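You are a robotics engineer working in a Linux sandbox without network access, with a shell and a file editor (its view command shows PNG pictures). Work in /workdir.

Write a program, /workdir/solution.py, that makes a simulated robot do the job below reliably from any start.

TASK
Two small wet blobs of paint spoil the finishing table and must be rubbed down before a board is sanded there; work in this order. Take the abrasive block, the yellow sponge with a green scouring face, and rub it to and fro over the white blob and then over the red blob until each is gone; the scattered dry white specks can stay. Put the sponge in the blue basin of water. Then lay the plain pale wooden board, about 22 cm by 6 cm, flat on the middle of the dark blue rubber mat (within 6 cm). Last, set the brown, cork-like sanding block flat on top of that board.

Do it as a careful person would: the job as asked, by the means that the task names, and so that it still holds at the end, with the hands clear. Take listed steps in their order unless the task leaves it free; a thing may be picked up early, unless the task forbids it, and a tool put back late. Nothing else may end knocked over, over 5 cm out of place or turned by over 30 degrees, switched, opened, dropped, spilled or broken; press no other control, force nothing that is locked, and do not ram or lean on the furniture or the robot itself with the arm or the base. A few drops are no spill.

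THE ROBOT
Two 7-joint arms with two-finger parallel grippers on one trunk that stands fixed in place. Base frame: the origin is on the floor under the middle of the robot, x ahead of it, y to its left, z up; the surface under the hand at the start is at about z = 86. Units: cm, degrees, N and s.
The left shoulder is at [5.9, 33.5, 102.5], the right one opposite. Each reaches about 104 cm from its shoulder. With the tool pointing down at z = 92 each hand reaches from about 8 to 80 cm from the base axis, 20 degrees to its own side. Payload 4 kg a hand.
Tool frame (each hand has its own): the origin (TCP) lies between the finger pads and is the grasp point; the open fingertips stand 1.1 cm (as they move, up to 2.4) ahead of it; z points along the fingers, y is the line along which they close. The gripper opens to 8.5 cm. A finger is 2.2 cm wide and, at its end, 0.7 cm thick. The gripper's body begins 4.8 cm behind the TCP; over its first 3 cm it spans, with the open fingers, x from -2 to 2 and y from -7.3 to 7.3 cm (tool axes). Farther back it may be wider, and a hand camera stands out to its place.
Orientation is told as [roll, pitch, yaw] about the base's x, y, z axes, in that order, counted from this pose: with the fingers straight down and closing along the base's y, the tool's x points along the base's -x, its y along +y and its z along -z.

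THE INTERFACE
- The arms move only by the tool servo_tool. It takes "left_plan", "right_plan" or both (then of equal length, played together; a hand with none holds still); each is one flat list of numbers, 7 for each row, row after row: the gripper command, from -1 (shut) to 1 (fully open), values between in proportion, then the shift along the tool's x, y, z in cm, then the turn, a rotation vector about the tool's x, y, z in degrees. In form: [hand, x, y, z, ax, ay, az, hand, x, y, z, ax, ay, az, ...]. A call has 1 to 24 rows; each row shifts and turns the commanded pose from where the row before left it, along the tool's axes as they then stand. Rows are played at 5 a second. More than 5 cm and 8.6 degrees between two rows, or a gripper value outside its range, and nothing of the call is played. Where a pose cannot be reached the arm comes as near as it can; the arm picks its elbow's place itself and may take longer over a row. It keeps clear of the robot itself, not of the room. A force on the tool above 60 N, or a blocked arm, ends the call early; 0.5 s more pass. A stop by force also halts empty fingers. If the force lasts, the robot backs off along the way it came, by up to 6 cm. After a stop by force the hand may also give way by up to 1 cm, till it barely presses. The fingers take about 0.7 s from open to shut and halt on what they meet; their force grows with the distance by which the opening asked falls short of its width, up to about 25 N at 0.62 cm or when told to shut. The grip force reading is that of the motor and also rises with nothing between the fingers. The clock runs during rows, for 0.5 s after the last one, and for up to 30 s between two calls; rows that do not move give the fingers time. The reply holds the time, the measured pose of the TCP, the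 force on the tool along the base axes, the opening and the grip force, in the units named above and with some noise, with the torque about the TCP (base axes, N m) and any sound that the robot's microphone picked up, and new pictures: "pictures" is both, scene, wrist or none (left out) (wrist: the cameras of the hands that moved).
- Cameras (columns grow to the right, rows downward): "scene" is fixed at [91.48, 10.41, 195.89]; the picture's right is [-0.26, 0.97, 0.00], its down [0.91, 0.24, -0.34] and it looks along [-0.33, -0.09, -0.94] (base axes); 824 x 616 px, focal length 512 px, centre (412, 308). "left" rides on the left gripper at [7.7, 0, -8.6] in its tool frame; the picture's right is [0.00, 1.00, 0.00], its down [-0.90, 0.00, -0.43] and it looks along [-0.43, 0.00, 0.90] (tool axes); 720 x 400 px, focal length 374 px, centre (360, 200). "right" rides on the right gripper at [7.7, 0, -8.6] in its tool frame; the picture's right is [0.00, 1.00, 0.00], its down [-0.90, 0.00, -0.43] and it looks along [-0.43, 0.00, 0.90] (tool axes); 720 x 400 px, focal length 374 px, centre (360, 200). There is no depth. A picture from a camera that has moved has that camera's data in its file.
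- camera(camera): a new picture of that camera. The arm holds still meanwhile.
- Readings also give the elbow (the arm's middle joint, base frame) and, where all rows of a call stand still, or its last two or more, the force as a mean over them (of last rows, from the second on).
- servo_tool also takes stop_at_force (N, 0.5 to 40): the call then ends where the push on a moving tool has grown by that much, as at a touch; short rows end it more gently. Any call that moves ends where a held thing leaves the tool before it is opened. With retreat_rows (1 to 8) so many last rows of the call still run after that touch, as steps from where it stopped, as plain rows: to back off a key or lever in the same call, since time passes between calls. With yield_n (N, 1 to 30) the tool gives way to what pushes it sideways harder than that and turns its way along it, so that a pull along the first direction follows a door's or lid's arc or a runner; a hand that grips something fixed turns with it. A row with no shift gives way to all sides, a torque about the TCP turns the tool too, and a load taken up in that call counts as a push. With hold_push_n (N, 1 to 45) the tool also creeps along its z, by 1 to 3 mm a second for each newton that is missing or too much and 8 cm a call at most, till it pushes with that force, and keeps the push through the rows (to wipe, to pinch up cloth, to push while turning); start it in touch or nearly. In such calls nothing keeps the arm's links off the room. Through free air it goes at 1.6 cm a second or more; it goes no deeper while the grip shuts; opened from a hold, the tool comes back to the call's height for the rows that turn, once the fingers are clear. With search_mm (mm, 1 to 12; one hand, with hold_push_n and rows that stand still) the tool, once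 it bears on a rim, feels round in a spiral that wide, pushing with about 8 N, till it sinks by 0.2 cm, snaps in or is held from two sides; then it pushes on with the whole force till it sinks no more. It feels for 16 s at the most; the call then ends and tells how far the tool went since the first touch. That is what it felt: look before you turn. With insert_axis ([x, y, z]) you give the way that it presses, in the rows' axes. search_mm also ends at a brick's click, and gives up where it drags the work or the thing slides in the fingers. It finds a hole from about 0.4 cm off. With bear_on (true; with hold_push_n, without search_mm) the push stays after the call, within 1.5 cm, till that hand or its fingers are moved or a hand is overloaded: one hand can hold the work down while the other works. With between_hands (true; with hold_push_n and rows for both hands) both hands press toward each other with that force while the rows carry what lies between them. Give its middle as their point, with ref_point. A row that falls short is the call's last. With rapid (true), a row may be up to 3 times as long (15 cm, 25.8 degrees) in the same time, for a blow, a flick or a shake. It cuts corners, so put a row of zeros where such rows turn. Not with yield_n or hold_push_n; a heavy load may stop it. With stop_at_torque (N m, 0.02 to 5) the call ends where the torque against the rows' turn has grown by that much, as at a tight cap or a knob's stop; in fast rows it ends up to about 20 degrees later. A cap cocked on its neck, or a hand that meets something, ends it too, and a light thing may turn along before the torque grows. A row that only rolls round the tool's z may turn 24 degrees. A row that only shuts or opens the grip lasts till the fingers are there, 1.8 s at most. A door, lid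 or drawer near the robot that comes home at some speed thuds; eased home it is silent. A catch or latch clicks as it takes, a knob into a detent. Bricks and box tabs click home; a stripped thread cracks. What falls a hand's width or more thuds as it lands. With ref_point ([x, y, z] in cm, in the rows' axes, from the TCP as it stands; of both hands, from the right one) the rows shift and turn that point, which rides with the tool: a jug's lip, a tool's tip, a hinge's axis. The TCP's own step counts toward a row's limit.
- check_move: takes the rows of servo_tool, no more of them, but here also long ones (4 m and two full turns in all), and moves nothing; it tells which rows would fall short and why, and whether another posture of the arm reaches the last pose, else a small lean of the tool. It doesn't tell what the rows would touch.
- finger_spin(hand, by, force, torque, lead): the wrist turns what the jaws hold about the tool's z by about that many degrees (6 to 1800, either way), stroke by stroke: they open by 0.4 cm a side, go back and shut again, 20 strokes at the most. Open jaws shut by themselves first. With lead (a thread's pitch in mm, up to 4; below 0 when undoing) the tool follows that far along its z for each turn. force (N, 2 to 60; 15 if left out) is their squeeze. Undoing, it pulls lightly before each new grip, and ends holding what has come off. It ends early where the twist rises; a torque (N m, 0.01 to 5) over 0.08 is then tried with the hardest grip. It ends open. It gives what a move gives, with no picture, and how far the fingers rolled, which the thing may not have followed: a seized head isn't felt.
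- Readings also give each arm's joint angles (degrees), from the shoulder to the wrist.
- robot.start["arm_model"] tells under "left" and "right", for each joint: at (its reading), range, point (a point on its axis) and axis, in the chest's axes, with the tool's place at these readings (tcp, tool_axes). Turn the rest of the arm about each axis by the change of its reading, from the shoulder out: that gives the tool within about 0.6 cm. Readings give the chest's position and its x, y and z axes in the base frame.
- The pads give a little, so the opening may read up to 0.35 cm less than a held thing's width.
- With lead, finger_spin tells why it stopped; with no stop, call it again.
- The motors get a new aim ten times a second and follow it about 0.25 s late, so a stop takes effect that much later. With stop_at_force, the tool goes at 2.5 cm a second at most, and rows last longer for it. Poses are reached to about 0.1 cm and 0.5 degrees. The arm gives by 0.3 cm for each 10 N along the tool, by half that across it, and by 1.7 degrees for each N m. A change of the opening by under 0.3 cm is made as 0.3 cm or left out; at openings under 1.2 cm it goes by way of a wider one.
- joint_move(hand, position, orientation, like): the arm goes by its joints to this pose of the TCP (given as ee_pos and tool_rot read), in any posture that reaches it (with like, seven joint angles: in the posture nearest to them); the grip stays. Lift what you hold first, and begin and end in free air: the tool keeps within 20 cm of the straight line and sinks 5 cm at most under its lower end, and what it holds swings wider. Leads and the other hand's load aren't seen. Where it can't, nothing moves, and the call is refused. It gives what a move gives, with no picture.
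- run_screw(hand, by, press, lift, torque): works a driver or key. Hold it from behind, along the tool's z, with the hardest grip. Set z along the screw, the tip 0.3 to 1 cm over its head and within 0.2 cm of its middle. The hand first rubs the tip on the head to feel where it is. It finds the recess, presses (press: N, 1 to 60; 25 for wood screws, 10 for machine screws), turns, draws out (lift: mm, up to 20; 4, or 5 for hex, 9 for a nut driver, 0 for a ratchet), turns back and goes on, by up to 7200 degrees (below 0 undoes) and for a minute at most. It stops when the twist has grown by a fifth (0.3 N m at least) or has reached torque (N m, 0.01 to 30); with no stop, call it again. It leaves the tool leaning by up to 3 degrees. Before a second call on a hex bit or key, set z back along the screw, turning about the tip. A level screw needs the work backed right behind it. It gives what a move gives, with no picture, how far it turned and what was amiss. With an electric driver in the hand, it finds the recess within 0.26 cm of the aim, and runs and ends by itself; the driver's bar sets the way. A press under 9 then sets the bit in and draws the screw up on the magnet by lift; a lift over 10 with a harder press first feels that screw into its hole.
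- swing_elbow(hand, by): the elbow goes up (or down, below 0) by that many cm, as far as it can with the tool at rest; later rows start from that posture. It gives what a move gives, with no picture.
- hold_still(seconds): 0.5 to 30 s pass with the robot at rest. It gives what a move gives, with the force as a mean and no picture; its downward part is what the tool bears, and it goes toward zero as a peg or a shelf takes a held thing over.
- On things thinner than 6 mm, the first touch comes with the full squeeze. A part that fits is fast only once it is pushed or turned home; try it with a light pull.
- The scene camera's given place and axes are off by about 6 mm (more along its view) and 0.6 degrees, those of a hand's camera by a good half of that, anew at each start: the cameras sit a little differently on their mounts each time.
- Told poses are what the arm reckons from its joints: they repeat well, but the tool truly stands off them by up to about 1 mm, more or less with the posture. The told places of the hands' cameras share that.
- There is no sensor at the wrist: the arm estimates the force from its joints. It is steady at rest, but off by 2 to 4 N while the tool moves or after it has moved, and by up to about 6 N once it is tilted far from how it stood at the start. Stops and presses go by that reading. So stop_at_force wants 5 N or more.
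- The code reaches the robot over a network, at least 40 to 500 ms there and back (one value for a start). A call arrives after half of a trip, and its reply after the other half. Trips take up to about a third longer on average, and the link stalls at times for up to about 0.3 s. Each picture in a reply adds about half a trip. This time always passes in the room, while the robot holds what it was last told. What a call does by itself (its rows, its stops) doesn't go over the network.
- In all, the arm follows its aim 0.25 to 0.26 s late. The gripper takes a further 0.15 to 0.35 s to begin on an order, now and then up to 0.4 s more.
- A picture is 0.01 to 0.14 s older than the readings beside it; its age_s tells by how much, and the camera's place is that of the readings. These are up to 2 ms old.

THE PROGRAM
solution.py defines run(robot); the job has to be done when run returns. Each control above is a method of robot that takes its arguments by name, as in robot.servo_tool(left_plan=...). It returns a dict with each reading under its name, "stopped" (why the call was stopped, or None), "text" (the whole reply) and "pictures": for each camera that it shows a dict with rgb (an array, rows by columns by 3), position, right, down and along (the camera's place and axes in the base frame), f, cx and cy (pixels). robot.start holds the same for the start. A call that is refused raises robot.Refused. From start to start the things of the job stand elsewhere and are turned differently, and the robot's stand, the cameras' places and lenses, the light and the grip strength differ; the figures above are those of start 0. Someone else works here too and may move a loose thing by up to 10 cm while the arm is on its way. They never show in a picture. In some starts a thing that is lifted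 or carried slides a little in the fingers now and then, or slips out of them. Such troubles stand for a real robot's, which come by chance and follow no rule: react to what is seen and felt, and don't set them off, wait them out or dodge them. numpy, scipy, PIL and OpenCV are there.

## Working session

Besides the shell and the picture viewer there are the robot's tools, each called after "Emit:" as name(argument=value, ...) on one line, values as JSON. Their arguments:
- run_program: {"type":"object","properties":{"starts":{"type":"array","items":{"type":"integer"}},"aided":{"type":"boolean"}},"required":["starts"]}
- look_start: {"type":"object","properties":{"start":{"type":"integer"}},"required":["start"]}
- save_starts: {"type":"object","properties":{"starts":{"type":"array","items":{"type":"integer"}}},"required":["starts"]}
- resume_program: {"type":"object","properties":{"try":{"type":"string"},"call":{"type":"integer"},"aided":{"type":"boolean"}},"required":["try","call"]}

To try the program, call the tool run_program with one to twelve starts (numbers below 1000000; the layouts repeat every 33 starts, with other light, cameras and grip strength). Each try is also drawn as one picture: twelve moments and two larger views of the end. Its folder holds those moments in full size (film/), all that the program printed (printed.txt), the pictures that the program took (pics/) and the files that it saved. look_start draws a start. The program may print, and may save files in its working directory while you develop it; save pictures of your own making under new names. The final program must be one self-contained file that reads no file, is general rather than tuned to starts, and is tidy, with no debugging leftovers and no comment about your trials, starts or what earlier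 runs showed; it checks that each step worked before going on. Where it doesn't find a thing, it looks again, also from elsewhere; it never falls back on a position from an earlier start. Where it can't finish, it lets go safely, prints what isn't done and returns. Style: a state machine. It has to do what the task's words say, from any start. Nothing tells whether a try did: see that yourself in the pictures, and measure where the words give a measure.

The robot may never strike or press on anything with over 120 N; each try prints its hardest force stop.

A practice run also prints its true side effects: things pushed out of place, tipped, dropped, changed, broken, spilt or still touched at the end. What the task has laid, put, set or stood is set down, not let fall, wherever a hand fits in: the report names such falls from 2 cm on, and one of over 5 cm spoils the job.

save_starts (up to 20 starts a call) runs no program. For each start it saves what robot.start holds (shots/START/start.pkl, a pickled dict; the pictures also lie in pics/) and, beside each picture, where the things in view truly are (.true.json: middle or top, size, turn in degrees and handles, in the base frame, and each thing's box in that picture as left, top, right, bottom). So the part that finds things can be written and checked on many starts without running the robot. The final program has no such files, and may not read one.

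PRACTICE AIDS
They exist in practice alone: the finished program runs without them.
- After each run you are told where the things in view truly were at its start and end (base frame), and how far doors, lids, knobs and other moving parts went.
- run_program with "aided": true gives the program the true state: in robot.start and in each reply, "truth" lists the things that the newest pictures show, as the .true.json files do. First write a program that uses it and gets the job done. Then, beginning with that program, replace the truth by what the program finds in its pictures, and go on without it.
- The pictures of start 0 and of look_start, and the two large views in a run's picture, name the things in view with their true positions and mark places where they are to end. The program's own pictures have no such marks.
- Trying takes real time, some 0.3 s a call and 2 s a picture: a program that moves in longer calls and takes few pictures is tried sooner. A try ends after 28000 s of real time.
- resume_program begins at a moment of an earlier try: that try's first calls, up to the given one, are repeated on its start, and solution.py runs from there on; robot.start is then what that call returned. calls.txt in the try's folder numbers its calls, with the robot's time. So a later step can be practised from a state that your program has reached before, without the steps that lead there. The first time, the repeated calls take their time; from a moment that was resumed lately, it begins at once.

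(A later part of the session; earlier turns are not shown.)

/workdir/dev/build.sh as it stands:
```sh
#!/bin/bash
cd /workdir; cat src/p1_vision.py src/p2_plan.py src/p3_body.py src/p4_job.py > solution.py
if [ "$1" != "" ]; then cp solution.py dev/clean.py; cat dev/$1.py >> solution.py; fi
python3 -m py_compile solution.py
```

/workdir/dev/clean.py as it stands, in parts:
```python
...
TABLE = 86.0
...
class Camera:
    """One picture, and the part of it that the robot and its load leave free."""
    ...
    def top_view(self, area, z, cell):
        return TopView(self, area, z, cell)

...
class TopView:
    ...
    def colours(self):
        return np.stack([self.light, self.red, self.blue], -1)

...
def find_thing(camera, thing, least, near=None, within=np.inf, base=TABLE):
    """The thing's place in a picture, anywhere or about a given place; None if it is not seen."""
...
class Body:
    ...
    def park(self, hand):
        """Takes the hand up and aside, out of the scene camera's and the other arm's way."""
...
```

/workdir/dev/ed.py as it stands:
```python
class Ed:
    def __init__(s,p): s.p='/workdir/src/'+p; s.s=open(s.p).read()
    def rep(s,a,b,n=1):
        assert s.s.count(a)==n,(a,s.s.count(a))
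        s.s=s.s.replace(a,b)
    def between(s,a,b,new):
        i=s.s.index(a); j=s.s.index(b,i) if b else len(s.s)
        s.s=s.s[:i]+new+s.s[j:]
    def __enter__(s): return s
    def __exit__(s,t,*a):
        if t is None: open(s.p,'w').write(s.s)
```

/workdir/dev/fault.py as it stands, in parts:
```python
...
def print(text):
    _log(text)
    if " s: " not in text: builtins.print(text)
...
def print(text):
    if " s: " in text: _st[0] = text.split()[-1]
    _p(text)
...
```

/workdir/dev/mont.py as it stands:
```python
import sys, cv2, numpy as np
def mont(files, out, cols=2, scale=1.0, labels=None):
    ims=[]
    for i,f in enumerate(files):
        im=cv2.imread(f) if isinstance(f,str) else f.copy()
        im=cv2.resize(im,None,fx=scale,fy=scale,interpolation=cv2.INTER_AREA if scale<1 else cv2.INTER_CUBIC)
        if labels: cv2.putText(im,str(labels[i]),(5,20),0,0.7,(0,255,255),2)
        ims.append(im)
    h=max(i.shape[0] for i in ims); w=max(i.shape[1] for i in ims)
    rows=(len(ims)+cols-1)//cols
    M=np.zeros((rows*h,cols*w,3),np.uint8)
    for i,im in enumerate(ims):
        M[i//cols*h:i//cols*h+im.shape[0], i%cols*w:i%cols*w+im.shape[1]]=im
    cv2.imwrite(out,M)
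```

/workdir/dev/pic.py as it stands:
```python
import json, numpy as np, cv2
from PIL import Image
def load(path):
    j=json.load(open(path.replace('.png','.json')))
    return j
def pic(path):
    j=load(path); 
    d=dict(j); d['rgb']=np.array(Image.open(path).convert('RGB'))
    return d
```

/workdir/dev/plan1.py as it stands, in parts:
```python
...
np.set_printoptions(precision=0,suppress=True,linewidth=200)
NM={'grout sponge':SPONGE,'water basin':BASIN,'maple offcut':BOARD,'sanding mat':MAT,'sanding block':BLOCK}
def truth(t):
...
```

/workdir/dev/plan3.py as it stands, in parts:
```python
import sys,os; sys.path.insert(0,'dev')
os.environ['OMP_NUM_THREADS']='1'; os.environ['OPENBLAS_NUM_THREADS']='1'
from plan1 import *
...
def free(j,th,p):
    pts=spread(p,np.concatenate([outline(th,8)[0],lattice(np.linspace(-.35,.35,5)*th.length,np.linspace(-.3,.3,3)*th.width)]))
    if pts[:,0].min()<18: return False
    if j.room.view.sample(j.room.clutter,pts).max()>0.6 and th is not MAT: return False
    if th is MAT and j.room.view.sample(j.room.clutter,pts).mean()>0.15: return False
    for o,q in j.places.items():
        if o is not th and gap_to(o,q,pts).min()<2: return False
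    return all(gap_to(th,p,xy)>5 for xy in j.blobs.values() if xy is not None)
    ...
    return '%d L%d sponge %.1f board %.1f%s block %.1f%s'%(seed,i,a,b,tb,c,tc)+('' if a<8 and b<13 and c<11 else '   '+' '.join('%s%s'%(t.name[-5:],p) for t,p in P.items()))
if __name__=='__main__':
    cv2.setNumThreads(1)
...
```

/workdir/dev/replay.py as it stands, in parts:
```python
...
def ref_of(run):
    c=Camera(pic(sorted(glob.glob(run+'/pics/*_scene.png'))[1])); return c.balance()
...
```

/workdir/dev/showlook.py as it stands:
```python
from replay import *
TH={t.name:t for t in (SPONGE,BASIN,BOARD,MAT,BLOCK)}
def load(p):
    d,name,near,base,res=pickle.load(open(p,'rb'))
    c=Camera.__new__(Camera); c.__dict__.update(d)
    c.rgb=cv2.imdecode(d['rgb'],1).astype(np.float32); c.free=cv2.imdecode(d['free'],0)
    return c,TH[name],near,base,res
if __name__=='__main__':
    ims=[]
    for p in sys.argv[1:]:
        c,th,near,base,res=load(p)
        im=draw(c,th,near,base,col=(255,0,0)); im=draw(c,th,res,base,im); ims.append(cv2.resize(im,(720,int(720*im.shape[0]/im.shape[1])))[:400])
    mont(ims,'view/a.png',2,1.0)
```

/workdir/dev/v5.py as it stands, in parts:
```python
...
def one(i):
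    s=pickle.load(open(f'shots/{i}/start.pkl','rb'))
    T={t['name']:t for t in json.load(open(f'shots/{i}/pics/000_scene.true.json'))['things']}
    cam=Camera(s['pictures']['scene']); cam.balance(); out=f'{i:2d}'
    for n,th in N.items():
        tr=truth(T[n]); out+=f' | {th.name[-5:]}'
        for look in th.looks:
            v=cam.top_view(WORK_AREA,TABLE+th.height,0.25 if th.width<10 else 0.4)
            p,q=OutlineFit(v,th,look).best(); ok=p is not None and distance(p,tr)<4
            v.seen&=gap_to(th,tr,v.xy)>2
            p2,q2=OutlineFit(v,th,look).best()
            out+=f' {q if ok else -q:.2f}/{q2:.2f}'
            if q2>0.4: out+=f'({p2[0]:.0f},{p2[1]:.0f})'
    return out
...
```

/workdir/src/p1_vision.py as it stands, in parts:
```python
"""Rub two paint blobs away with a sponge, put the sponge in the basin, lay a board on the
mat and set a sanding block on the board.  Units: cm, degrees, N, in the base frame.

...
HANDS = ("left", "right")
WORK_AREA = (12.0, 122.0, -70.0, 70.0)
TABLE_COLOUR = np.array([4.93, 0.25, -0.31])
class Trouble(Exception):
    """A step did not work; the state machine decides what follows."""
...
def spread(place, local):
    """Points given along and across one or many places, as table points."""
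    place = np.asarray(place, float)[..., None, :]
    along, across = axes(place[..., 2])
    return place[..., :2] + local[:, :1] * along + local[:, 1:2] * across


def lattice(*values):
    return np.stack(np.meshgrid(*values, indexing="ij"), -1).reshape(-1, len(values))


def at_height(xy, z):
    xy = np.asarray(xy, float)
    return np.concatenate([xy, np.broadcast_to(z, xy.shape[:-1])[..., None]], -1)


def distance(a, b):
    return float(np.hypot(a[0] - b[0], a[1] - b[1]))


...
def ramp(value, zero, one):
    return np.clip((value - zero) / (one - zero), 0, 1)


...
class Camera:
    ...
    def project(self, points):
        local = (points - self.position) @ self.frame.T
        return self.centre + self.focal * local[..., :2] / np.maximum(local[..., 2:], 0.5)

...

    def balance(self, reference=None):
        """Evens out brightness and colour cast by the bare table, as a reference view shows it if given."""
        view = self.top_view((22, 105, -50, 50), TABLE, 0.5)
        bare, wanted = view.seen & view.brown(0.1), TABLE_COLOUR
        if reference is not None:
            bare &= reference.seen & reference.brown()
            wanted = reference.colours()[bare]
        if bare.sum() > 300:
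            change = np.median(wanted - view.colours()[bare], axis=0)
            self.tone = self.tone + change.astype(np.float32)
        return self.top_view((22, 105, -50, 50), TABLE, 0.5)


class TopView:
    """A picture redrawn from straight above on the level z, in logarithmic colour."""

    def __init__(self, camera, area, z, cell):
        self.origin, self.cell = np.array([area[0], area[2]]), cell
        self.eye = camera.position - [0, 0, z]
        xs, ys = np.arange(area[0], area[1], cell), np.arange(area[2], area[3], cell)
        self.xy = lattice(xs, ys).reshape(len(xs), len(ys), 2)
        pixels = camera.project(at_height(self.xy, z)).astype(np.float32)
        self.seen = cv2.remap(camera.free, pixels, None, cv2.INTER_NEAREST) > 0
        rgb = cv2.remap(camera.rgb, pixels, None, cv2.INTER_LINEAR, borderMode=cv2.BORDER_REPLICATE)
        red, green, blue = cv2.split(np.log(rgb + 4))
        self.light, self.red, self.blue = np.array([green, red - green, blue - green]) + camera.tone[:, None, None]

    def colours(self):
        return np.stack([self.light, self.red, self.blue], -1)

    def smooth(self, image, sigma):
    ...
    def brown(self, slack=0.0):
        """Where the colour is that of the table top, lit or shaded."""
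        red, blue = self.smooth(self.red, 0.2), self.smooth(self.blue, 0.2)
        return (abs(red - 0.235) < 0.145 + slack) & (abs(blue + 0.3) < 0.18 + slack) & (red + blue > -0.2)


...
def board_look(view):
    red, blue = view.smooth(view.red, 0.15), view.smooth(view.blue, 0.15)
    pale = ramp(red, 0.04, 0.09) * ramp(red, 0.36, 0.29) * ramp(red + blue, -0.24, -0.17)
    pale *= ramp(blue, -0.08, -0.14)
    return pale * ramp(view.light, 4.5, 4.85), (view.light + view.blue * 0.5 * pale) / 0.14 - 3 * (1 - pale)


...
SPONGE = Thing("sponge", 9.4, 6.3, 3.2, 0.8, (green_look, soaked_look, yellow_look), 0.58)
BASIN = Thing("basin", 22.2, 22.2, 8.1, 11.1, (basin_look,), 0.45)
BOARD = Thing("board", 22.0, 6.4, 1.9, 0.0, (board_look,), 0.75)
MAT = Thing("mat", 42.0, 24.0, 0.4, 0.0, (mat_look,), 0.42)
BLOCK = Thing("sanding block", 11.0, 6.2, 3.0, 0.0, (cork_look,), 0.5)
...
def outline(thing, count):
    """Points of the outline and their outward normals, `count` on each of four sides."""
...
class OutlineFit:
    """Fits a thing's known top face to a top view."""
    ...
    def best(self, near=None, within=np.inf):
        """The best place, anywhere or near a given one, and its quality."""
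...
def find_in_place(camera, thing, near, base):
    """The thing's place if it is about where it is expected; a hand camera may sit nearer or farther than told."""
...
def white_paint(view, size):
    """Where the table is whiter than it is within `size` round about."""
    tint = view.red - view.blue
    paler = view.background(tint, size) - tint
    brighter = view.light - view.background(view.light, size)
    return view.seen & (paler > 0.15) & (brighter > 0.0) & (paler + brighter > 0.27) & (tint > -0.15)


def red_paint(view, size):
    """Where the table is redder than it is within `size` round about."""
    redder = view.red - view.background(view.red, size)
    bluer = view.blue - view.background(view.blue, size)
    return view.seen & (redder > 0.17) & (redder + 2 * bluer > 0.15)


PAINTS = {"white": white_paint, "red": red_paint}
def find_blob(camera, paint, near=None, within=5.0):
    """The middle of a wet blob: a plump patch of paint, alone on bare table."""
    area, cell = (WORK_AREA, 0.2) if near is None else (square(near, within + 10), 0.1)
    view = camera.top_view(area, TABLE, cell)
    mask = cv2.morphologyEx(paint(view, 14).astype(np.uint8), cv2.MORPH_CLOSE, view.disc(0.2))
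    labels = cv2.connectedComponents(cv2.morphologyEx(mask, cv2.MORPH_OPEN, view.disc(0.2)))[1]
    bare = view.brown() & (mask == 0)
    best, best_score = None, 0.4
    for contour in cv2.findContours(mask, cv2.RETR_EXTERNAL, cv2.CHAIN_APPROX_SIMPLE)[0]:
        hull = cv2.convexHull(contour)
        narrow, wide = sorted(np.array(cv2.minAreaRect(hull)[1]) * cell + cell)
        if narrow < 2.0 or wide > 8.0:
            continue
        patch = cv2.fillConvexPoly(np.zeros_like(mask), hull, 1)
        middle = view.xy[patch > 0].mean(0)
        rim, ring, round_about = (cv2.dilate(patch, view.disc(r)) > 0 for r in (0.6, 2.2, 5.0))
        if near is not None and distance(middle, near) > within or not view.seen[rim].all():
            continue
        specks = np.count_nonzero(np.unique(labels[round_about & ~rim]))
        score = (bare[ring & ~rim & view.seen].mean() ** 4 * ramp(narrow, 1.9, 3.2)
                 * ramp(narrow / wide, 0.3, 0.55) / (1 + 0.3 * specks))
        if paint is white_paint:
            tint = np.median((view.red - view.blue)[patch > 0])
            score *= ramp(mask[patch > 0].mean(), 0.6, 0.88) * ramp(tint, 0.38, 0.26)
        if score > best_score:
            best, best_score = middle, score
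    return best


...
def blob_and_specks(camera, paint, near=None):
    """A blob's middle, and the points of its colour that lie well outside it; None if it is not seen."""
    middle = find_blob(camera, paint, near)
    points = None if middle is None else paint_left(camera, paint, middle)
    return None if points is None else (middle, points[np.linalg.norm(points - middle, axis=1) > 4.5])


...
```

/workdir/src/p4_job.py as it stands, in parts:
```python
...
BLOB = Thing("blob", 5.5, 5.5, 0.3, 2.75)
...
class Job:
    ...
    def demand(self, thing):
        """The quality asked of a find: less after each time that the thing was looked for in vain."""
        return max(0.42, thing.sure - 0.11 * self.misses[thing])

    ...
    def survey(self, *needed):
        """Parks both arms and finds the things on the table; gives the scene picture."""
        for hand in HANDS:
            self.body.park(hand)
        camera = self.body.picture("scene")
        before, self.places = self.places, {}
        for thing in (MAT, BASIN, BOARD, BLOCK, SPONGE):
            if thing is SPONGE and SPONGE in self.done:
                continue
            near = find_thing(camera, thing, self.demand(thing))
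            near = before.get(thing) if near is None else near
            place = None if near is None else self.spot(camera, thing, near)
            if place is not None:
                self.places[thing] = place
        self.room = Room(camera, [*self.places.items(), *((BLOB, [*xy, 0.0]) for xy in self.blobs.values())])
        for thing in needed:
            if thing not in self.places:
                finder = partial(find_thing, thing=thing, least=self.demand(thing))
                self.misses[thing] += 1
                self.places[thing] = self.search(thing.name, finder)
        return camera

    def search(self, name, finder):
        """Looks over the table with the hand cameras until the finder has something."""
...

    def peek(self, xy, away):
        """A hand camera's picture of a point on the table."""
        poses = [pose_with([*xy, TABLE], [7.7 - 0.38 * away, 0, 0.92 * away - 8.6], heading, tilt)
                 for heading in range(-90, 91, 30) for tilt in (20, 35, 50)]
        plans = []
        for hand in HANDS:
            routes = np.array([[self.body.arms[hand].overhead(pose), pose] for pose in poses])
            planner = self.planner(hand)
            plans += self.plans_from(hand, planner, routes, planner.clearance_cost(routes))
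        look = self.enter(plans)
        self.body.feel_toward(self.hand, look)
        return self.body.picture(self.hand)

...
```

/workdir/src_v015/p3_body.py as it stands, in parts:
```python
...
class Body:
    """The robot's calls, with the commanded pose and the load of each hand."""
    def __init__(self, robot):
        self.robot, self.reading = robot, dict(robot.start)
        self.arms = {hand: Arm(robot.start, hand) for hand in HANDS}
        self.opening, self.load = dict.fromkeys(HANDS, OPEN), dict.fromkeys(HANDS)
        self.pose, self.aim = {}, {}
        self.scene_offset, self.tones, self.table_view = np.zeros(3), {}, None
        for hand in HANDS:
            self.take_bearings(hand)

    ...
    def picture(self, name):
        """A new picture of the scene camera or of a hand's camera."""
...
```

Emit:
save_starts(starts=[338,339,340,341,342,343,344,345,346,347,348,349,350,351,352,353,354,355,356,357])

```text
shots/338: start.pkl, pics/000_scene.true.json, pics/000_right.true.json, pics/000_left.true.json
shots/339: start.pkl, pics/000_scene.true.json, pics/000_right.true.json, pics/000_left.true.json
shots/340: start.pkl, pics/000_scene.true.json, pics/000_right.true.json, pics/000_left.true.json
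shots/341: start.pkl, pics/000_scene.true.json, pics/000_right.true.json, pics/000_left.true.json
shots/342: start.pkl, pics/000_scene.true.json, pics/000_right.true.json, pics/000_left.true.json
shots/343: start.pkl, pics/000_scene.true.json, pics/000_right.true.json, pics/000_left.true.json
shots/344: start.pkl, pics/000_scene.true.json, pics/000_right.true.json, pics/000_left.true.json
shots/345: start.pkl, pics/000_scene.true.json, pics/000_right.true.json, pics/000_left.true.json
shots/346: start.pkl, pics/000_scene.true.json, pics/000_right.true.json, pics/000_left.true.json
shots/347: start.pkl, pics/000_scene.true.json, pics/000_right.true.json, pics/000_left.true.json
shots/348: start.pkl, pics/000_scene.true.json, pics/000_right.true.json, pics/000_left.true.json
shots/349: start.pkl, pics/000_scene.true.json, pics/000_right.true.json, pics/000_left.true.json
shots/350: start.pkl, pics/000_scene.true.json, pics/000_right.true.json, pics/000_left.true.json
shots/351: start.pkl, pics/000_scene.true.json, pics/000_right.true.json, pics/000_left.true.json
shots/352: start.pkl, pics/000_scene.true.json, pics/000_right.true.json, pics/000_left.true.json
shots/353: start.pkl, pics/000_scene.true.json, pics/000_right.true.json, pics/000_left.true.json
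shots/354: start.pkl, pics/000_scene.true.json, pics/000_right.true.json, pics/000_left.true.json
shots/355: start.pkl, pics/000_scene.true.json, pics/000_right.true.json, pics/000_left.true.json
shots/356: start.pkl, pics/000_scene.true.json, pics/000_right.true.json, pics/000_left.true.json
shots/357: start.pkl, pics/000_scene.true.json, pics/000_right.true.json, pics/000_left.true.json
```

```bash
cd /workdir && cat > dev/c2.py <<'E'
from replay import *
import os
S=sorted(int(d) for d in os.listdir('shots') if d.isdigit())
rows=[]
for i in S:
    s=pickle.load(open(f'shots/{i}/start.pkl','rb'))
    for n in ('scene','left','right'):
        c=Camera(s['pictures'][n]); v=c.top_view((28,75,-30,30),TABLE,0.5)
        warm=v.seen&(v.red-v.blue>0.15)&(v.red>-0.1)
        col=np.median(v.colours()[warm],axis=0) if warm.sum()>50 else np.full(3,np.nan)
        rgb=np.exp(v.light+v.red)[warm]-4
        rows.append((i,n,*col,(rgb>250).mean(),warm.sum()))
pickle.dump(rows,open('dev/cams.pkl','wb'))
for n in ('scene','left','right'):
    A=np.array([r[2:] for r in rows if r[1]==n])
    print(n,len(A)); print(np.nanpercentile(A,[0,1,5,25,50,75,95,99,100],axis=0).T)
E
python3 dev/c2.py; python3 - <<'E'
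import pickle,numpy as np,cv2,sys
sys.path.insert(0,'/workdir/dev')
from mont import mont
rows=pickle.load(open('/workdir/dev/cams.pkl','rb'))
R=[r for r in rows if r[1]=='scene']; A=np.array([r[2:5] for r in R])
idx=[]
for k in range(3):
    o=np.argsort(A[:,k]); idx+=list(o[:2])+list(o[-2:])
mont([f'/workdir/shots/{R[i][0]}/pics/000_scene.png' for i in idx],'/workdir/view/a.png',4,0.45,[R[i][0] for i in idx])
E
```

```text
scene 200
[[    4.51     4.76     4.8      4.89     4.96     5.02     5.11     5.16     5.18]
 [    0.11     0.17     0.19     0.21     0.24     0.25     0.28     0.34     0.51]
 [   -0.47    -0.37    -0.34    -0.32    -0.3     -0.28    -0.24    -0.2     -0.19]
 [    0.       0.       0.       0.       0.       0.       0.01     0.07     0.13]
 [ 6818.    7692.25  8143.9   9090.5   9663.   10022.   10662.15 11068.32 11101.  ]]
left 200
[[    4.68     4.76     4.84     4.92     4.99     5.05     5.17     5.29     5.43]
 [    0.12     0.14     0.17     0.2      0.22     0.24     0.27     0.28     0.35]
 [   -0.37    -0.36    -0.34    -0.31    -0.29    -0.27    -0.23    -0.2     -0.19]
 [    0.       0.       0.       0.       0.       0.       0.02     0.21     0.86]
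 [ 5662.    6050.28  6352.8   7143.25  8526.    9386.25  9861.05 10005.03 10738.  ]]
right 200
[[    4.61     4.72     4.78     4.9      4.97     5.05     5.12     5.18     5.23]
 [    0.14     0.16     0.18     0.21     0.23     0.24     0.27     0.31     0.33]
 [   -0.4     -0.36    -0.34    -0.31    -0.29    -0.27    -0.23    -0.19    -0.18]
 [    0.       0.       0.       0.       0.       0.       0.01     0.06     0.17]
 [ 2607.    5975.78  6812.15  7711.25  8244.    9473.   10225.55 10834.4  11082.  ]]
```

View /workdir/view/a.png

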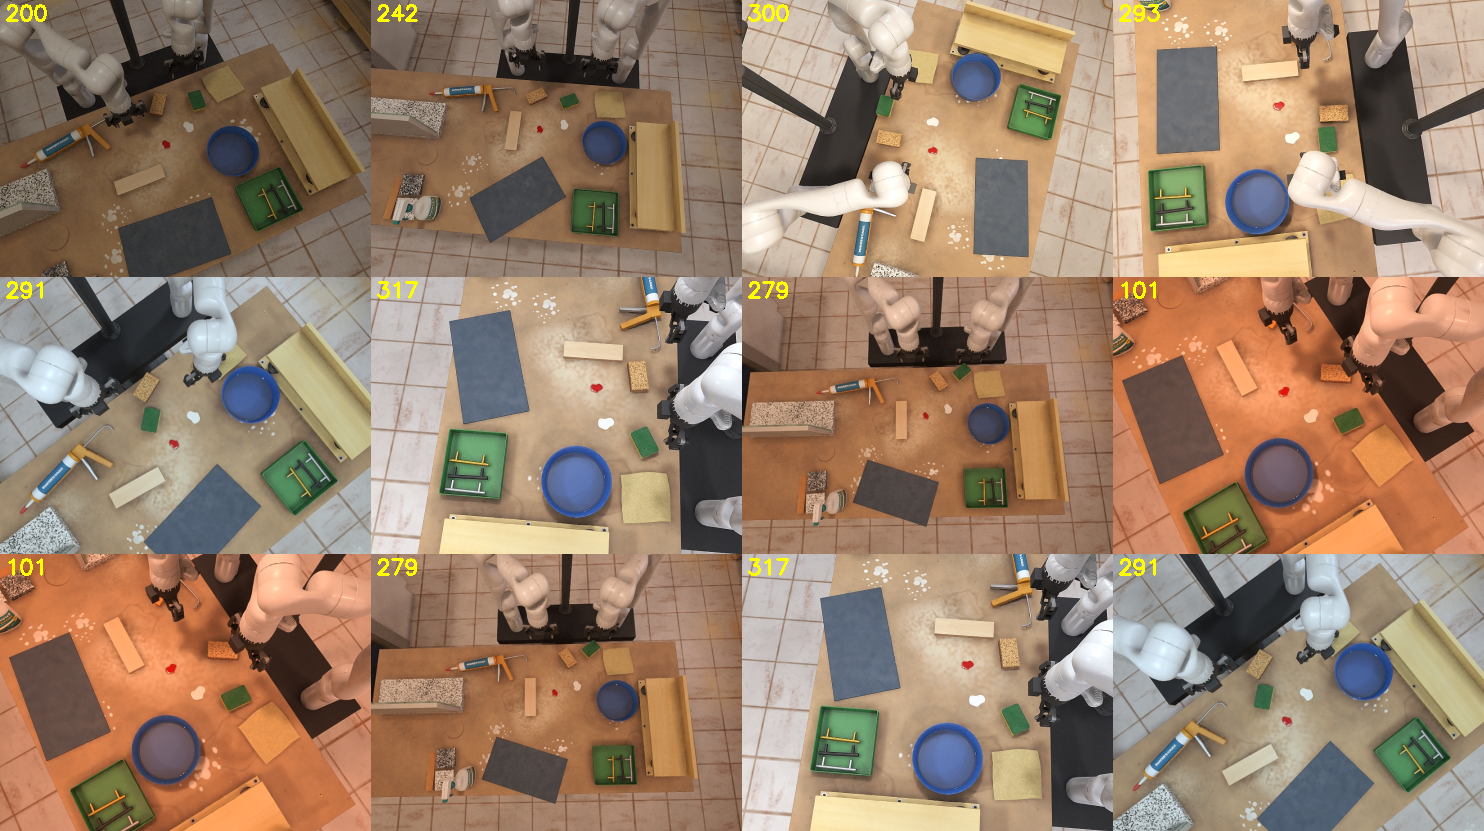

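```bash
cd /workdir && cp -r src src_v022 && cat > /tmp/e.py <<'E'
import sys; sys.path.insert(0,'dev')
from ed import Ed
with Ed('p1_vision.py') as e:
    e.between('    def balance(self, reference=None):','class TopView:','''    def guess_tone(self):
        """A first correction for any brightness and colour cast: the warmer part of what is near is table."""
        view = self.top_view((28, 75, -30, 30), TABLE, 0.5)
        colours, tint = view.colours()[view.seen], (view.red - view.blue)[view.seen]
        if len(tint) < 300:
            return self.tone
        return (TABLE_COLOUR - np.median(colours[tint >= np.percentile(tint, 30)], axis=0)).astype(np.float32)

    def balance(self, reference=None):
        """Evens out brightness and colour cast by the bare table, as a reference view shows it if given."""
        view = self.top_view((22, 105, -50, 50), TABLE, 0.5)
        bare, wanted = view.seen & view.brown(0.1) & (view.clipped == 0), TABLE_COLOUR
        if reference is not None:
            bare &= reference.seen & reference.brown()
            wanted = reference.colours()[bare]
        if bare.sum() > 150:
            change = np.median(wanted - view.colours()[bare], axis=0)
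            self.tone = self.tone + change.astype(np.float32)
        return self.top_view((22, 105, -50, 50), TABLE, 0.5)


''')
    e.rep('''np.array([green, red - green, blue - green]) + camera.tone[:, None, None]
''','''np.array([green, red - green, blue - green]) + camera.tone[:, None, None]
        # Warm colours clip in red first; what is cut off there is judged from the lack of blue.
        self.clipped = ramp(rgb[..., 0], 245, 253)
        self.red += self.clipped * np.maximum(np.minimum(-0.78 * self.blue, 0.33) - self.red, 0)
''')
with Ed('p3_body.py') as e:
    e.rep('''        self.scene_offset, self.tones, self.table_view = np.zeros(3), {}, None
''','''        self.scene_offset, self.table_view = np.zeros(3), None
        self.tones = {name: Camera(picture).guess_tone() for name, picture in robot.start["pictures"].items()}
''')
with Ed('p4_job.py') as e:
    e.rep('''                finder = partial(find_thing, thing=thing, least=self.demand(thing))
                self.misses[thing] += 1
                self.places[thing] = self.search(thing.name, finder)
''','''                finder = partial(find_thing, thing=thing, least=self.demand(thing))
                self.misses[thing] += 1
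                self.places[thing] = self.search(thing.name, finder)
                self.misses[thing] -= 1
''')
E
python3 /tmp/e.py && dev/build.sh && cat > dev/v7.py <<'E'
import sys,os,pickle,json
os.environ['OMP_NUM_THREADS']='1'; os.environ['OPENBLAS_NUM_THREADS']='1'
exec(open('/workdir/solution.py').read())
from multiprocessing import Pool
np.set_printoptions(precision=2,suppress=True,linewidth=200)
NM={'grout sponge':SPONGE,'water basin':BASIN,'maple offcut':BOARD,'sanding mat':MAT,'sanding block':BLOCK}
def truth(t):
    if 'corners' in t:
        c=np.array(t['corners']); e=[c[1]-c[0],c[2]-c[1]]; e.sort(key=lambda v:-np.hypot(*v[:2]))
        return np.array([*t['centre'][:2],np.degrees(np.arctan2(e[0][1],e[0][0]))])
    return np.array([*t['centre'][:2],t['yaw']])
class R:
    def camera(s,camera): return {'pictures':{camera:s.start['pictures'][camera]}}
def setup(i,edit=None):
    r=R(); r.start=pickle.load(open(f'shots/{i}/start.pkl','rb'))
    if edit: edit(r.start['pictures'])
    T={NM[t['name']]:truth(t) for t in json.load(open(f'shots/{i}/pics/000_scene.true.json'))['things'] if t['name'] in NM}
    b=Body(r); return b,T
def vis(c,th,p,m=0.7):
    pts=spread(p,outline(th,8)[0]+m*outline(th,8)[1]); px=np.round(c.project(at_height(pts,TABLE+th.height))).astype(int)
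    ok=(px>=0).all(1)&(px[:,0]<c.free.shape[1])&(px[:,1]<c.free.shape[0]); ok[ok]=c.free[px[ok,1],px[ok,0]]>0
    return ok.mean()
def one(i,edit=None):
    b,T=setup(i,edit); out=[]; sc=b.picture('scene'); B={}
    for th,tr in T.items():
        v=sc.top_view(WORK_AREA,TABLE+th.height,0.25 if th.width<10 else 0.4)
        p,q=OutlineFit(v,th,th.looks[0]).best()
        out.append((i,'scene',th.name,vis(sc,th,tr),q,np.inf if p is None else distance(p,tr)))
    for col,paint in PAINTS.items():
        B[col]=find_blob(sc,paint); out.append((i,'scene',col,B[col]))
    for h in HANDS:
        c=b.picture(h)
        for th in (SPONGE,BLOCK,BOARD):
            if th in T and vis(c,th,T[th])>0.99:
                p=find_in_place(c,th,T[th]+[.5,-.4,2],TABLE)
                out.append((i,h,th.name,1,float(p is not None),np.inf if p is None else distance(p,T[th])))
        for col,paint in PAINTS.items():
            if B[col] is not None and vis(c,BLOB,[*B[col],0],1.5)>0.99:
                r=blob_and_specks(c,paint,B[col]); out.append((i,h,col,None if r is None else r[0]))
    return out
def report(Rs):
    for cam in ('scene','hand'):
        sel=[r for r in Rs if (r[1]=='scene')==(cam=='scene')]
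        for th in NM.values():
            A=[r for r in sel if r[2]==th.name and r[3]>(0.95 if th is not MAT else 0.6)]
            if not A: continue
            bad=[r for r in A if r[4]<th.sure+0.05 or r[5]>(3.3 if cam=='scene' else 1.5)]
            print(cam,th.name,len(A),'q',np.percentile([r[4] for r in A],[0,2,10,50]),'bad',[(r[0],r[1][0],round(r[4],2),round(r[5],1)) for r in bad][:14])
        for col in PAINTS:
            A=[r for r in sel if r[2]==col]
            print(cam,col,len(A),'none',[(r[0],r[1][0]) for r in A if r[3] is None][:40])
if __name__=='__main__':
    cv2.setNumThreads(1)
    S=sorted(int(d) for d in os.listdir('shots') if d.isdigit()) if len(sys.argv)<2 else list(map(int,sys.argv[1:]))
    Rs=sum(Pool(2).map(one,S,1),[]); pickle.dump(Rs,open('dev/v7.pkl','wb')); report(Rs)
E
time python3 dev/v7.py
```

```text
scene sponge 131 q [0.8  0.86 0.87 0.88] bad []
scene basin 187 q [0.77 0.79 0.81 0.85] bad []
scene board 181 q [0.94 0.95 0.98 0.99] bad []
scene mat 200 q [0.67 0.77 0.79 0.84] bad []
scene sanding block 144 q [0.53 0.57 0.67 0.79] bad [(353, 's', 0.53, 0.1)]
scene white 200 none [(34, 's'), (206, 's'), (236, 's'), (253, 's'), (352, 's'), (353, 's')]
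scene red 200 none [(243, 's'), (314, 's')]
hand sponge 136 q [1. 1. 1. 1.] bad []
hand board 95 q [1. 1. 1. 1.] bad []
hand sanding block 102 q [1. 1. 1. 1.] bad []
hand white 324 none [(232, 'l'), (232, 'r')]
hand red 225 none []
real	5m8.762s
user	9m36.945s
sys	0m26.067s
```

```bash
cd /workdir && cat > dev/v8.py <<'E'
import sys; sys.path.insert(0,'dev')
from v7 import *
from mont import mont
Rs=pickle.load(open('dev/v7.pkl','rb'))
ims=[];lab=[]
for col in PAINTS:
    A={r[0]:r[3] for r in Rs if r[1]=='scene' and r[2]==col}
    for i,p in A.items():
        same=[q for k,q in A.items() if k%33==i%33 and q is not None]; m=np.median(same,axis=0)
        if p is None or distance(p,m)>3.5:
            print(i,col,p,m)
            b,T=setup(i); c=b.picture('scene'); u,v=c.project(at_height(m,TABLE)).astype(int)
            im=c.rgb.astype(np.uint8)[...,::-1].copy(); im[c.free==0]//=2
            im=np.pad(im,((100,100),(100,100),(0,0)))[v+20:v+180,u:u+200]; ims.append(im); lab.append('%d %s'%(i,col))
mont(ims,'view/a.png',5,1.4,lab)
E
python3 dev/v8.py
```

```text
34 white None [45.88  3.9 ]
206 white None [45.91 10.65]
232 white [51.57 -9.9 ] [45.88  3.9 ]
236 white None [45.65  9.39]
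253 white None [45.76  4.6 ]
352 white None [45.76  4.6 ]
353 white None [45.76 10.12]
243 red None [48.77 -7.2 ]
314 red None [54.96 -2.34]
```

View /workdir/view/a.png

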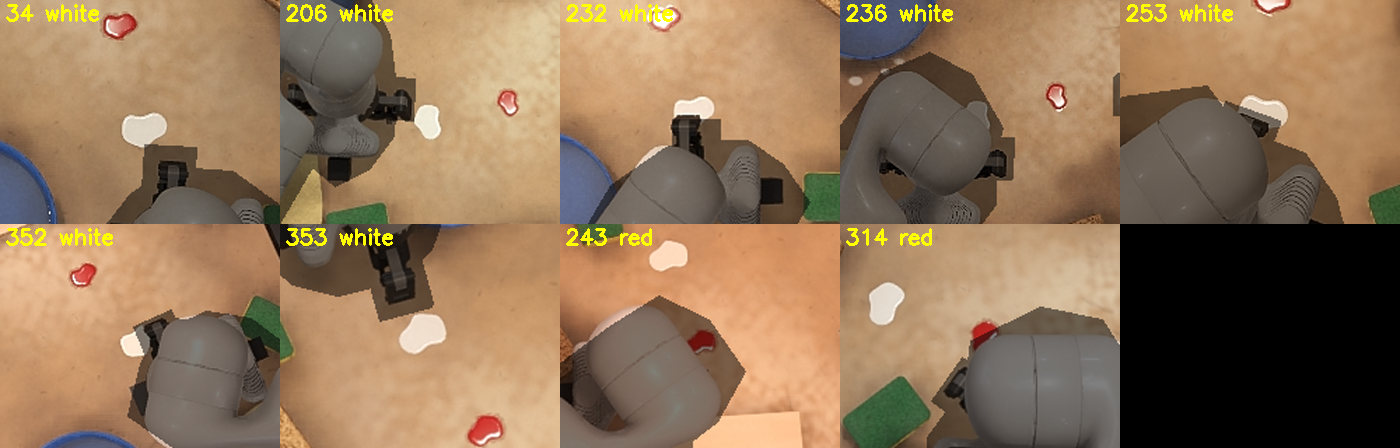

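```bash
cd /workdir && cat > /tmp/e.py <<'E'
import sys; sys.path.insert(0,'dev')
from ed import Ed
with Ed('p1_vision.py') as e:
    e.rep('''            tint = np.median((view.red - view.blue)[patch > 0])
            score *= ramp(mask[patch > 0].mean(), 0.6, 0.88) * ramp(tint, 0.38, 0.26)
''','''            tint = np.median((view.red - view.blue)[patch > 0])
            glare_on_red = red_paint(view, 14)[rim].mean() > 0.04
            score *= ramp(mask[patch > 0].mean(), 0.6, 0.88) * ramp(tint, 0.38, 0.26) * (not glare_on_red)
''')
E
python3 /tmp/e.py && dev/build.sh && cat > dev/v9.py <<'E'
import sys; sys.path.insert(0,'dev')
from v7 import *
G={'x1.5':(1.5,1.5,1.5),'x1.8':(1.8,1.8,1.8),'x0.5':(.5,.5,.5),'warm':(1.35,1,.8),'cold':(.8,1,1.25),'green':(.87,1.1,.87),'warmbright':(1.7,1.3,1.1)}
def two(a):
    i,g=a
    def edit(P):
        for p in P.values():
            m=np.median(np.asarray(p['rgb'],float)[100:300,200:520,1]); 
            p['rgb']=np.clip(np.asarray(p['rgb'],float)*G[g],0,255).astype(np.uint8)
    return one(i,edit)
if __name__=='__main__':
    cv2.setNumThreads(1)
    S=[0,1,2,3,4,5,6,7,9,10,11,12,13,15,16,17,19,20,22,28]
    with Pool(2) as P:
        for g in sys.argv[1:] or G:
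            Rs=sum(P.map(two,[(i,g) for i in S],1),[]); print('==',g)
            import io,contextlib
            f=io.StringIO()
            with contextlib.redirect_stdout(f): report(Rs)
            print('\n'.join(l[:210] for l in f.getvalue().splitlines() if not l.endswith('[]')),flush=True)
E
time python3 dev/v9.py
```

```text
== x1.5
scene board 19 q [0.45 0.46 0.49 0.98] bad [(1, 's', 0.5, 28.4), (5, 's', 0.48, 65.0), (17, 's', 0.66, 56.8), (22, 's', 0.66, 5.2), (28, 's', 0.45, 63.0)]
scene red 20 none [(1, 's'), (5, 's')]
hand red 23 none [(7, 'l'), (10, 'r'), (16, 'l'), (16, 'r'), (17, 'r'), (19, 'l'), (22, 'r')]
== x1.8
scene basin 20 q [0.   0.   0.74 0.87] bad [(1, 's', 0.0, 91.1), (17, 's', 0.0, 120.3)]
scene board 19 q [0.41 0.44 0.49 0.55] bad [(0, 's', 0.69, 67.9), (2, 's', 0.49, 36.6), (3, 's', 0.5, 41.7), (4, 's', 0.53, 47.1), (5, 's', 0.55, 83.3), (6, 's', 0.56, 45.2), (10, 's', 0.51, 32.5), (11, 's', 0.
scene mat 20 q [0.   0.   0.21 0.8 ] bad [(1, 's', 0.0, 77.8), (13, 's', 0.23, 0.3), (17, 's', 0.01, 47.5)]
scene sanding block 18 q [0.19 0.2  0.45 0.81] bad [(1, 's', 0.22, 83.7), (17, 's', 0.19, 26.5)]
scene white 20 none [(1, 's'), (2, 's'), (5, 's'), (16, 's'), (17, 's')]
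scene red 20 none [(0, 's'), (2, 's'), (3, 's'), (4, 's'), (5, 's'), (6, 's'), (10, 's'), (11, 's'), (12, 's'), (13, 's'), (15, 's'), (16, 's'), (19, 's'), (20, 's'), (22, 's'), (28, 's')]
hand sanding block 9 q [0. 0. 0. 1.] bad [(0, 'r', 0.0, inf), (7, 'l', 0.0, inf), (17, 'l', 0.0, inf)]
hand white 25 none [(0, 'l'), (0, 'r'), (3, 'l'), (6, 'l'), (10, 'l'), (10, 'r'), (15, 'l'), (19, 'l'), (22, 'l'), (22, 'r')]
hand red 5 none [(1, 'l'), (7, 'l'), (9, 'r')]
== x0.5

== warm

== cold

== green

== warmbright
scene basin 20 q [0.43 0.58 0.82 0.87] bad [(2, 's', 0.43, 0.9)]
scene mat 20 q [0.45 0.5  0.69 0.83] bad [(2, 's', 0.45, 0.6)]
hand sanding block 9 q [0.   0.16 0.8  1.  ] bad [(17, 'l', 0.0, inf)]
hand white 34 none [(0, 'r'), (5, 'l'), (7, 'l'), (16, 'l'), (17, 'l'), (19, 'l')]
real	3m56.045s
user	7m12.611s
sys	0m13.208s
```

```bash
cd /workdir && cat > /tmp/e.py <<'E'
import sys; sys.path.insert(0,'dev')
from ed import Ed
with Ed('p1_vision.py') as e:
    e.rep('''    bare = view.brown() & (mask == 0)
''','''    bare = (view.brown() | (view.clipped > 0.5)) & (mask == 0)
''')
    e.rep('''    pale *= ramp(blue, -0.08, -0.14)
''','''    pale = np.maximum(pale * ramp(blue, -0.08, -0.14), view.clipped * ramp(blue, -0.22, -0.14))
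''')
with Ed('p4_job.py') as e:
    e.between('''                finder = partial(find_thing, thing=thing, least=self.demand(thing))''','''    def peek(self, xy, away):''','''                finder = partial(find_thing, thing=thing, least=self.demand(thing))
                try:
                    self.places[thing] = self.search(thing.name, finder, before.get(thing))
                except Trouble:
                    self.misses[thing] += 1
                    raise
        return camera

    def search(self, name, finder, last_seen=None):
        """Looks over the table with the hand cameras until the finder has something."""
        spots = list(lattice([42, 66, 88], [0, 30, -30]))
        for xy in spots if last_seen is None else [last_seen[:2], *spots]:
            result = finder(self.peek(xy, 38))
            if result is not None:
                self.body.park(self.hand)
                return result
        raise Trouble(f"the {name} is not to be seen")

''')
E
python3 /tmp/e.py && dev/build.sh && time python3 dev/v9.py x1.5 x1.8 warmbright; cat > dev/v10.py <<'E'
import sys; sys.path.insert(0,'dev')
from v7 import *
from pic import pic
import glob
for s in (101,102):
    b,T=setup(s); run=f'runs/022_start{s}'
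    def cam(p,name):
        c=Camera(pic(p)); c.tone=b.tones[name]; v=c.balance(b.table_view); b.tones[name]=c.tone
        if b.table_view is None: b.table_view=v
        return c
    sc=cam(sorted(glob.glob(run+'/pics/*_scene.png'))[1],'scene')
    print(s,'tone',sc.tone,[(th.name[-5:],round(OutlineFit(sc.top_view(WORK_AREA,TABLE+th.height,0.25 if th.width<10 else 0.4),th,th.looks[0]).best()[1],2)) for th in T])
    B={c:find_blob(sc,p) for c,p in PAINTS.items()}; print(B)
    for p in [p for p in sorted(glob.glob(run+'/pics/*_left.png')) if '/000' not in p][:2]:
        c=cam(p,'left'); print(p[-12:],c.tone,[(col,(lambda r:None if r is None else (r[0],len(r[1])))(blob_and_specks(c,pa,B[col]))) for col,pa in PAINTS.items()])
E
python3 dev/v10.py
```

```text
== x1.5

== x1.8
scene basin 20 q [0.   0.   0.74 0.87] bad [(1, 's', 0.0, 91.1), (17, 's', 0.0, 120.3)]
scene mat 20 q [0.   0.   0.21 0.8 ] bad [(1, 's', 0.0, 77.8), (13, 's', 0.23, 0.3), (17, 's', 0.01, 47.5)]
scene sanding block 18 q [0.19 0.2  0.45 0.81] bad [(1, 's', 0.22, 83.7), (17, 's', 0.19, 26.5)]
scene white 20 none [(1, 's'), (17, 's')]
hand sanding block 9 q [0. 0. 0. 1.] bad [(0, 'r', 0.0, inf), (7, 'l', 0.0, inf), (17, 'l', 0.0, inf)]
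hand white 26 none [(0, 'l'), (0, 'r'), (3, 'l'), (6, 'l'), (10, 'l'), (10, 'r'), (15, 'l'), (16, 'r'), (19, 'l'), (22, 'l'), (22, 'r')]
== warmbright
scene basin 20 q [0.43 0.58 0.82 0.87] bad [(2, 's', 0.43, 0.9)]
scene mat 20 q [0.45 0.5  0.69 0.83] bad [(2, 's', 0.45, 0.6)]
hand sanding block 9 q [0.   0.16 0.8  1.  ] bad [(17, 'l', 0.0, inf)]
hand white 34 none [(0, 'r'), (5, 'l'), (7, 'l'), (16, 'l'), (17, 'l'), (19, 'l')]
101 tone [ 0.09 -0.28  0.18] [('ponge', 0.89), ('basin', 0.86), ('board', 1.0), ('mat', 0.88), ('block', 0.78)]
{'white': array([45.82,  9.6 ]), 'red': array([49.7 , -3.73])}
010_left.png [ 0.05 -0.    0.02] [('white', (array([45.92, 10.37]), 714)), ('red', (array([50.  , -2.61]), 0))]
017_left.png [ 0.07 -0.    0.02] [('white', (array([45.92, 10.38]), 703)), ('red', (array([50.01, -2.63]), 0))]
102 tone [ 0.01 -0.01  0.04] [('ponge', 0.88), ('basin', 0.81), ('board', 1.0), ('mat', 0.87), ('block', 0.63)]
{'white': array([45.85, 14.35]), 'red': array([49.75,  1.19])}
011_left.png [-0.27 -0.    0.05] [('white', (array([45.92, 15.02]), 0)), ('red', (array([49.82,  1.87]), 0))]
016_left.png [-0.23 -0.01  0.05] [('white', None), ('red', (array([49.84,  1.89]), 0))]
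real	1m59.072s
user	3m35.955s
sys	0m8.744s
```

```bash
cd /workdir && cat > /tmp/e.py <<'E'
import sys; sys.path.insert(0,'dev')
from ed import Ed
with Ed('p1_vision.py') as e:
    e.rep('''    return view.seen & (paler > 0.15) & (brighter > 0.0) & (paler + brighter > 0.27) & (tint > -0.15)
''','''    not_blue = (tint > -0.15) | (view.clipped > 0.5)
    return view.seen & (paler > 0.15) & (brighter > 0.0) & (paler + brighter > 0.27) & not_blue
''')
E
python3 /tmp/e.py && dev/build.sh && cat > dev/t17.py <<'E'
from showlook import *
from multiprocessing import Pool
def one(p):
    c,th,near,base,res=load(p)
    if not c.is_close or res is None or distance(res,near)>2.4: return None
    out=[]
    for g in (1,1.3,1.6,0.55):
        t=copy(c); k=g*np.exp(c.tone[0]) if g!=1 else 1.0
        t.rgb=np.clip(c.rgb*k,0,255).round().astype(np.float32); t.tone=c.tone-np.array([np.log(k),0,0],np.float32)
        r=find_in_place(t,th,near,base)
        out.append(np.nan if r is None else distance(r,res))
    return th.name,p,out
if __name__=='__main__':
    cv2.setNumThreads(1)
    ps=sorted(glob.glob('runs/01[3-5]_*/look_*.pkl'))
    R=[r for r in Pool(2).imap(one,ps) if r]
    for n in TH:
        A=np.array([r[2] for r in R if r[0]==n])
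        if len(A): print(n,len(A),'miss',np.isnan(A).sum(0),'max',np.nanmax(A,0),'p90',np.nanpercentile(A,90,axis=0))
E
python3 dev/t17.py; python3 dev/v9.py warmbright; python3 dev/v7.py
```

```text
sponge 58 miss [0 0 0 0] max [0.52 0.52 0.52 0.52] p90 [0.32 0.32 0.32 0.31]
basin 28 miss [0 0 0 0] max [0.83 0.83 0.83 0.83] p90 [0.   0.   0.   0.02]
board 93 miss [0 0 1 0] max [0.4 0.4 3.6 0.4] p90 [0.3 0.3 0.3 0.3]
sanding block 88 miss [0 0 0 0] max [0.03 0.05 0.07 0.05] p90 [0.   0.03 0.04 0.02]
== warmbright
scene basin 20 q [0.43 0.58 0.82 0.87] bad [(2, 's', 0.43, 0.9)]
scene mat 20 q [0.45 0.5  0.69 0.83] bad [(2, 's', 0.45, 0.6)]
hand sanding block 9 q [0.   0.16 0.8  1.  ] bad [(17, 'l', 0.0, inf)]
scene sponge 131 q [0.8  0.86 0.87 0.88] bad []
scene basin 187 q [0.77 0.79 0.81 0.85] bad []
scene board 181 q [0.94 0.95 0.98 0.99] bad []
scene mat 200 q [0.67 0.77 0.79 0.84] bad []
scene sanding block 144 q [0.53 0.57 0.67 0.79] bad [(353, 's', 0.53, 0.1)]
scene white 200 none [(34, 's'), (206, 's'), (232, 's'), (236, 's'), (253, 's'), (352, 's'), (353, 's')]
scene red 200 none [(243, 's'), (314, 's')]
hand sponge 136 q [1. 1. 1. 1.] bad []
hand board 95 q [1. 1. 1. 1.] bad []
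hand sanding block 102 q [1. 1. 1. 1.] bad []
hand white 322 none []
hand red 225 none []
```

```bash
cd /workdir && python3 - <<'E'
import sys,glob,cv2,numpy as np
sys.path.insert(0,'dev')
from replay import *
run='runs/022_start105'
ref=ref_of(run); ims=[]
P=sorted(glob.glob(run+'/pics/*_scene.png'))
for p in P[1:]:
    c=Camera(pic(p)); c.tone=c.guess_tone(); c.balance(ref)
    print(p[-13:],find_thing(c,MAT,0.4),find_thing(c,BOARD,0.75))
hp=[p for p in sorted(glob.glob(run+'/pics/*t.png')) if '/000_' not in p]
print([p[-13:] for p in hp])
run='runs/022_start101'
last=None
for p in sorted(glob.glob(run+'/pics/*_scene.png'))[1:]:
    c=Camera(pic(p)); c.tone=c.guess_tone(); c.balance(); b=find_thing(c,BASIN,0.45)
    if b is not None and (last is None or distance(b,last)>0.5): print(p[-13:],b[:2]); last=b
E
awk 'NR>1{print}' runs/022_start101/calls.txt | sed -n '1p;100p' | cut -c1-200
```

```text
006_scene.png [ 88.14 -23.68  99.8 ] [ 64.82 -26.8   79.22]
014_scene.png [ 88.14 -23.68  99.8 ] [ 64.82 -26.8   79.19]
029_scene.png [ 88.14 -23.68  99.8 ] [ 64.85 -26.79  79.36]
073_scene.png [ 88.14 -23.68  99.8 ] [ 64.82 -26.8   79.24]
110_scene.png [ 88.14 -23.68  99.8 ] [ 64.82 -26.79  79.22]
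125_scene.png [ 88.14 -23.68  99.8 ] [ 64.85 -26.79  79.48]
126_scene.png [ 88.14 -23.68  99.8 ] [ 64.83 -26.8   79.36]
143_scene.png [ 88.14 -23.68  99.8 ] None
146_scene.png [ 88.16 -23.68  99.8 ] [ 91.86 -22.75  41.27]
153_scene.png [ 88.14 -23.69  99.56] [ 90.57 -21.62  34.02]
154_scene.png [ 88.14 -23.69  99.56] [ 90.58 -21.6   33.92]
166_scene.png [ 88.14 -23.69  99.79] [ 90.66 -21.7   34.43]
178_scene.png [ 88.14 -23.69  99.56] [ 90.57 -21.6   34.02]
['011_right.png', '/019_left.png', '/021_left.png', '/052_left.png', '/072_left.png', '/091_left.png', '/109_left.png', '/113_left.png', '130_right.png', '132_right.png', '134_right.png', '136_right.png', '157_right.png', '160_right.png', '169_right.png']
006_scene.png [66.09 21.91]
589_scene.png [67.73 21.92]
701_scene.png [68.62 22.16]
873_scene.png [69.   21.78]
2 8.1 s servo_tool
101 228.7 s servo_tool
```

```bash
cd /workdir && python3 - <<'E'
import sys,glob,cv2,numpy as np
sys.path.insert(0,'dev')
from mont import mont
r='runs/022_start105/pics/'
f=[r+x for x in ('130_right.png','132_right.png','134_right.png','136_right.png')]
ims=[cv2.imread(x) for x in f]
for x in ('143_scene.png','146_scene.png'):
    im=cv2.imread(r+x); ims.append(cv2.resize(im,None,fx=0.65,fy=0.65))
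mont(ims,'view/a.png',3,0.7,['130','132','134','136','143','146'])
E
sed -n '128,150p' runs/022_start105/calls.txt | cut -c1-120 | tr '\n' ';'
```

```text
128 319.6 s camera;129 320.5 s servo_tool;130 323.7 s servo_tool;131 324.5 s servo_tool;132 326.6 s servo_tool;133 328.1 s servo_tool;134 328.2 s camera;135 329.3 s servo_tool;136 333.5 s servo_tool;137 333.6 s camera;138 337.4 s servo_tool;139 340.2 s servo_tool;140 341.6 s servo_tool;141 343.0 s servo_tool;142 344.5 s servo_tool;143 346.3 s servo_tool;144 349.0 s joint_move;145 349.1 s camera;
```

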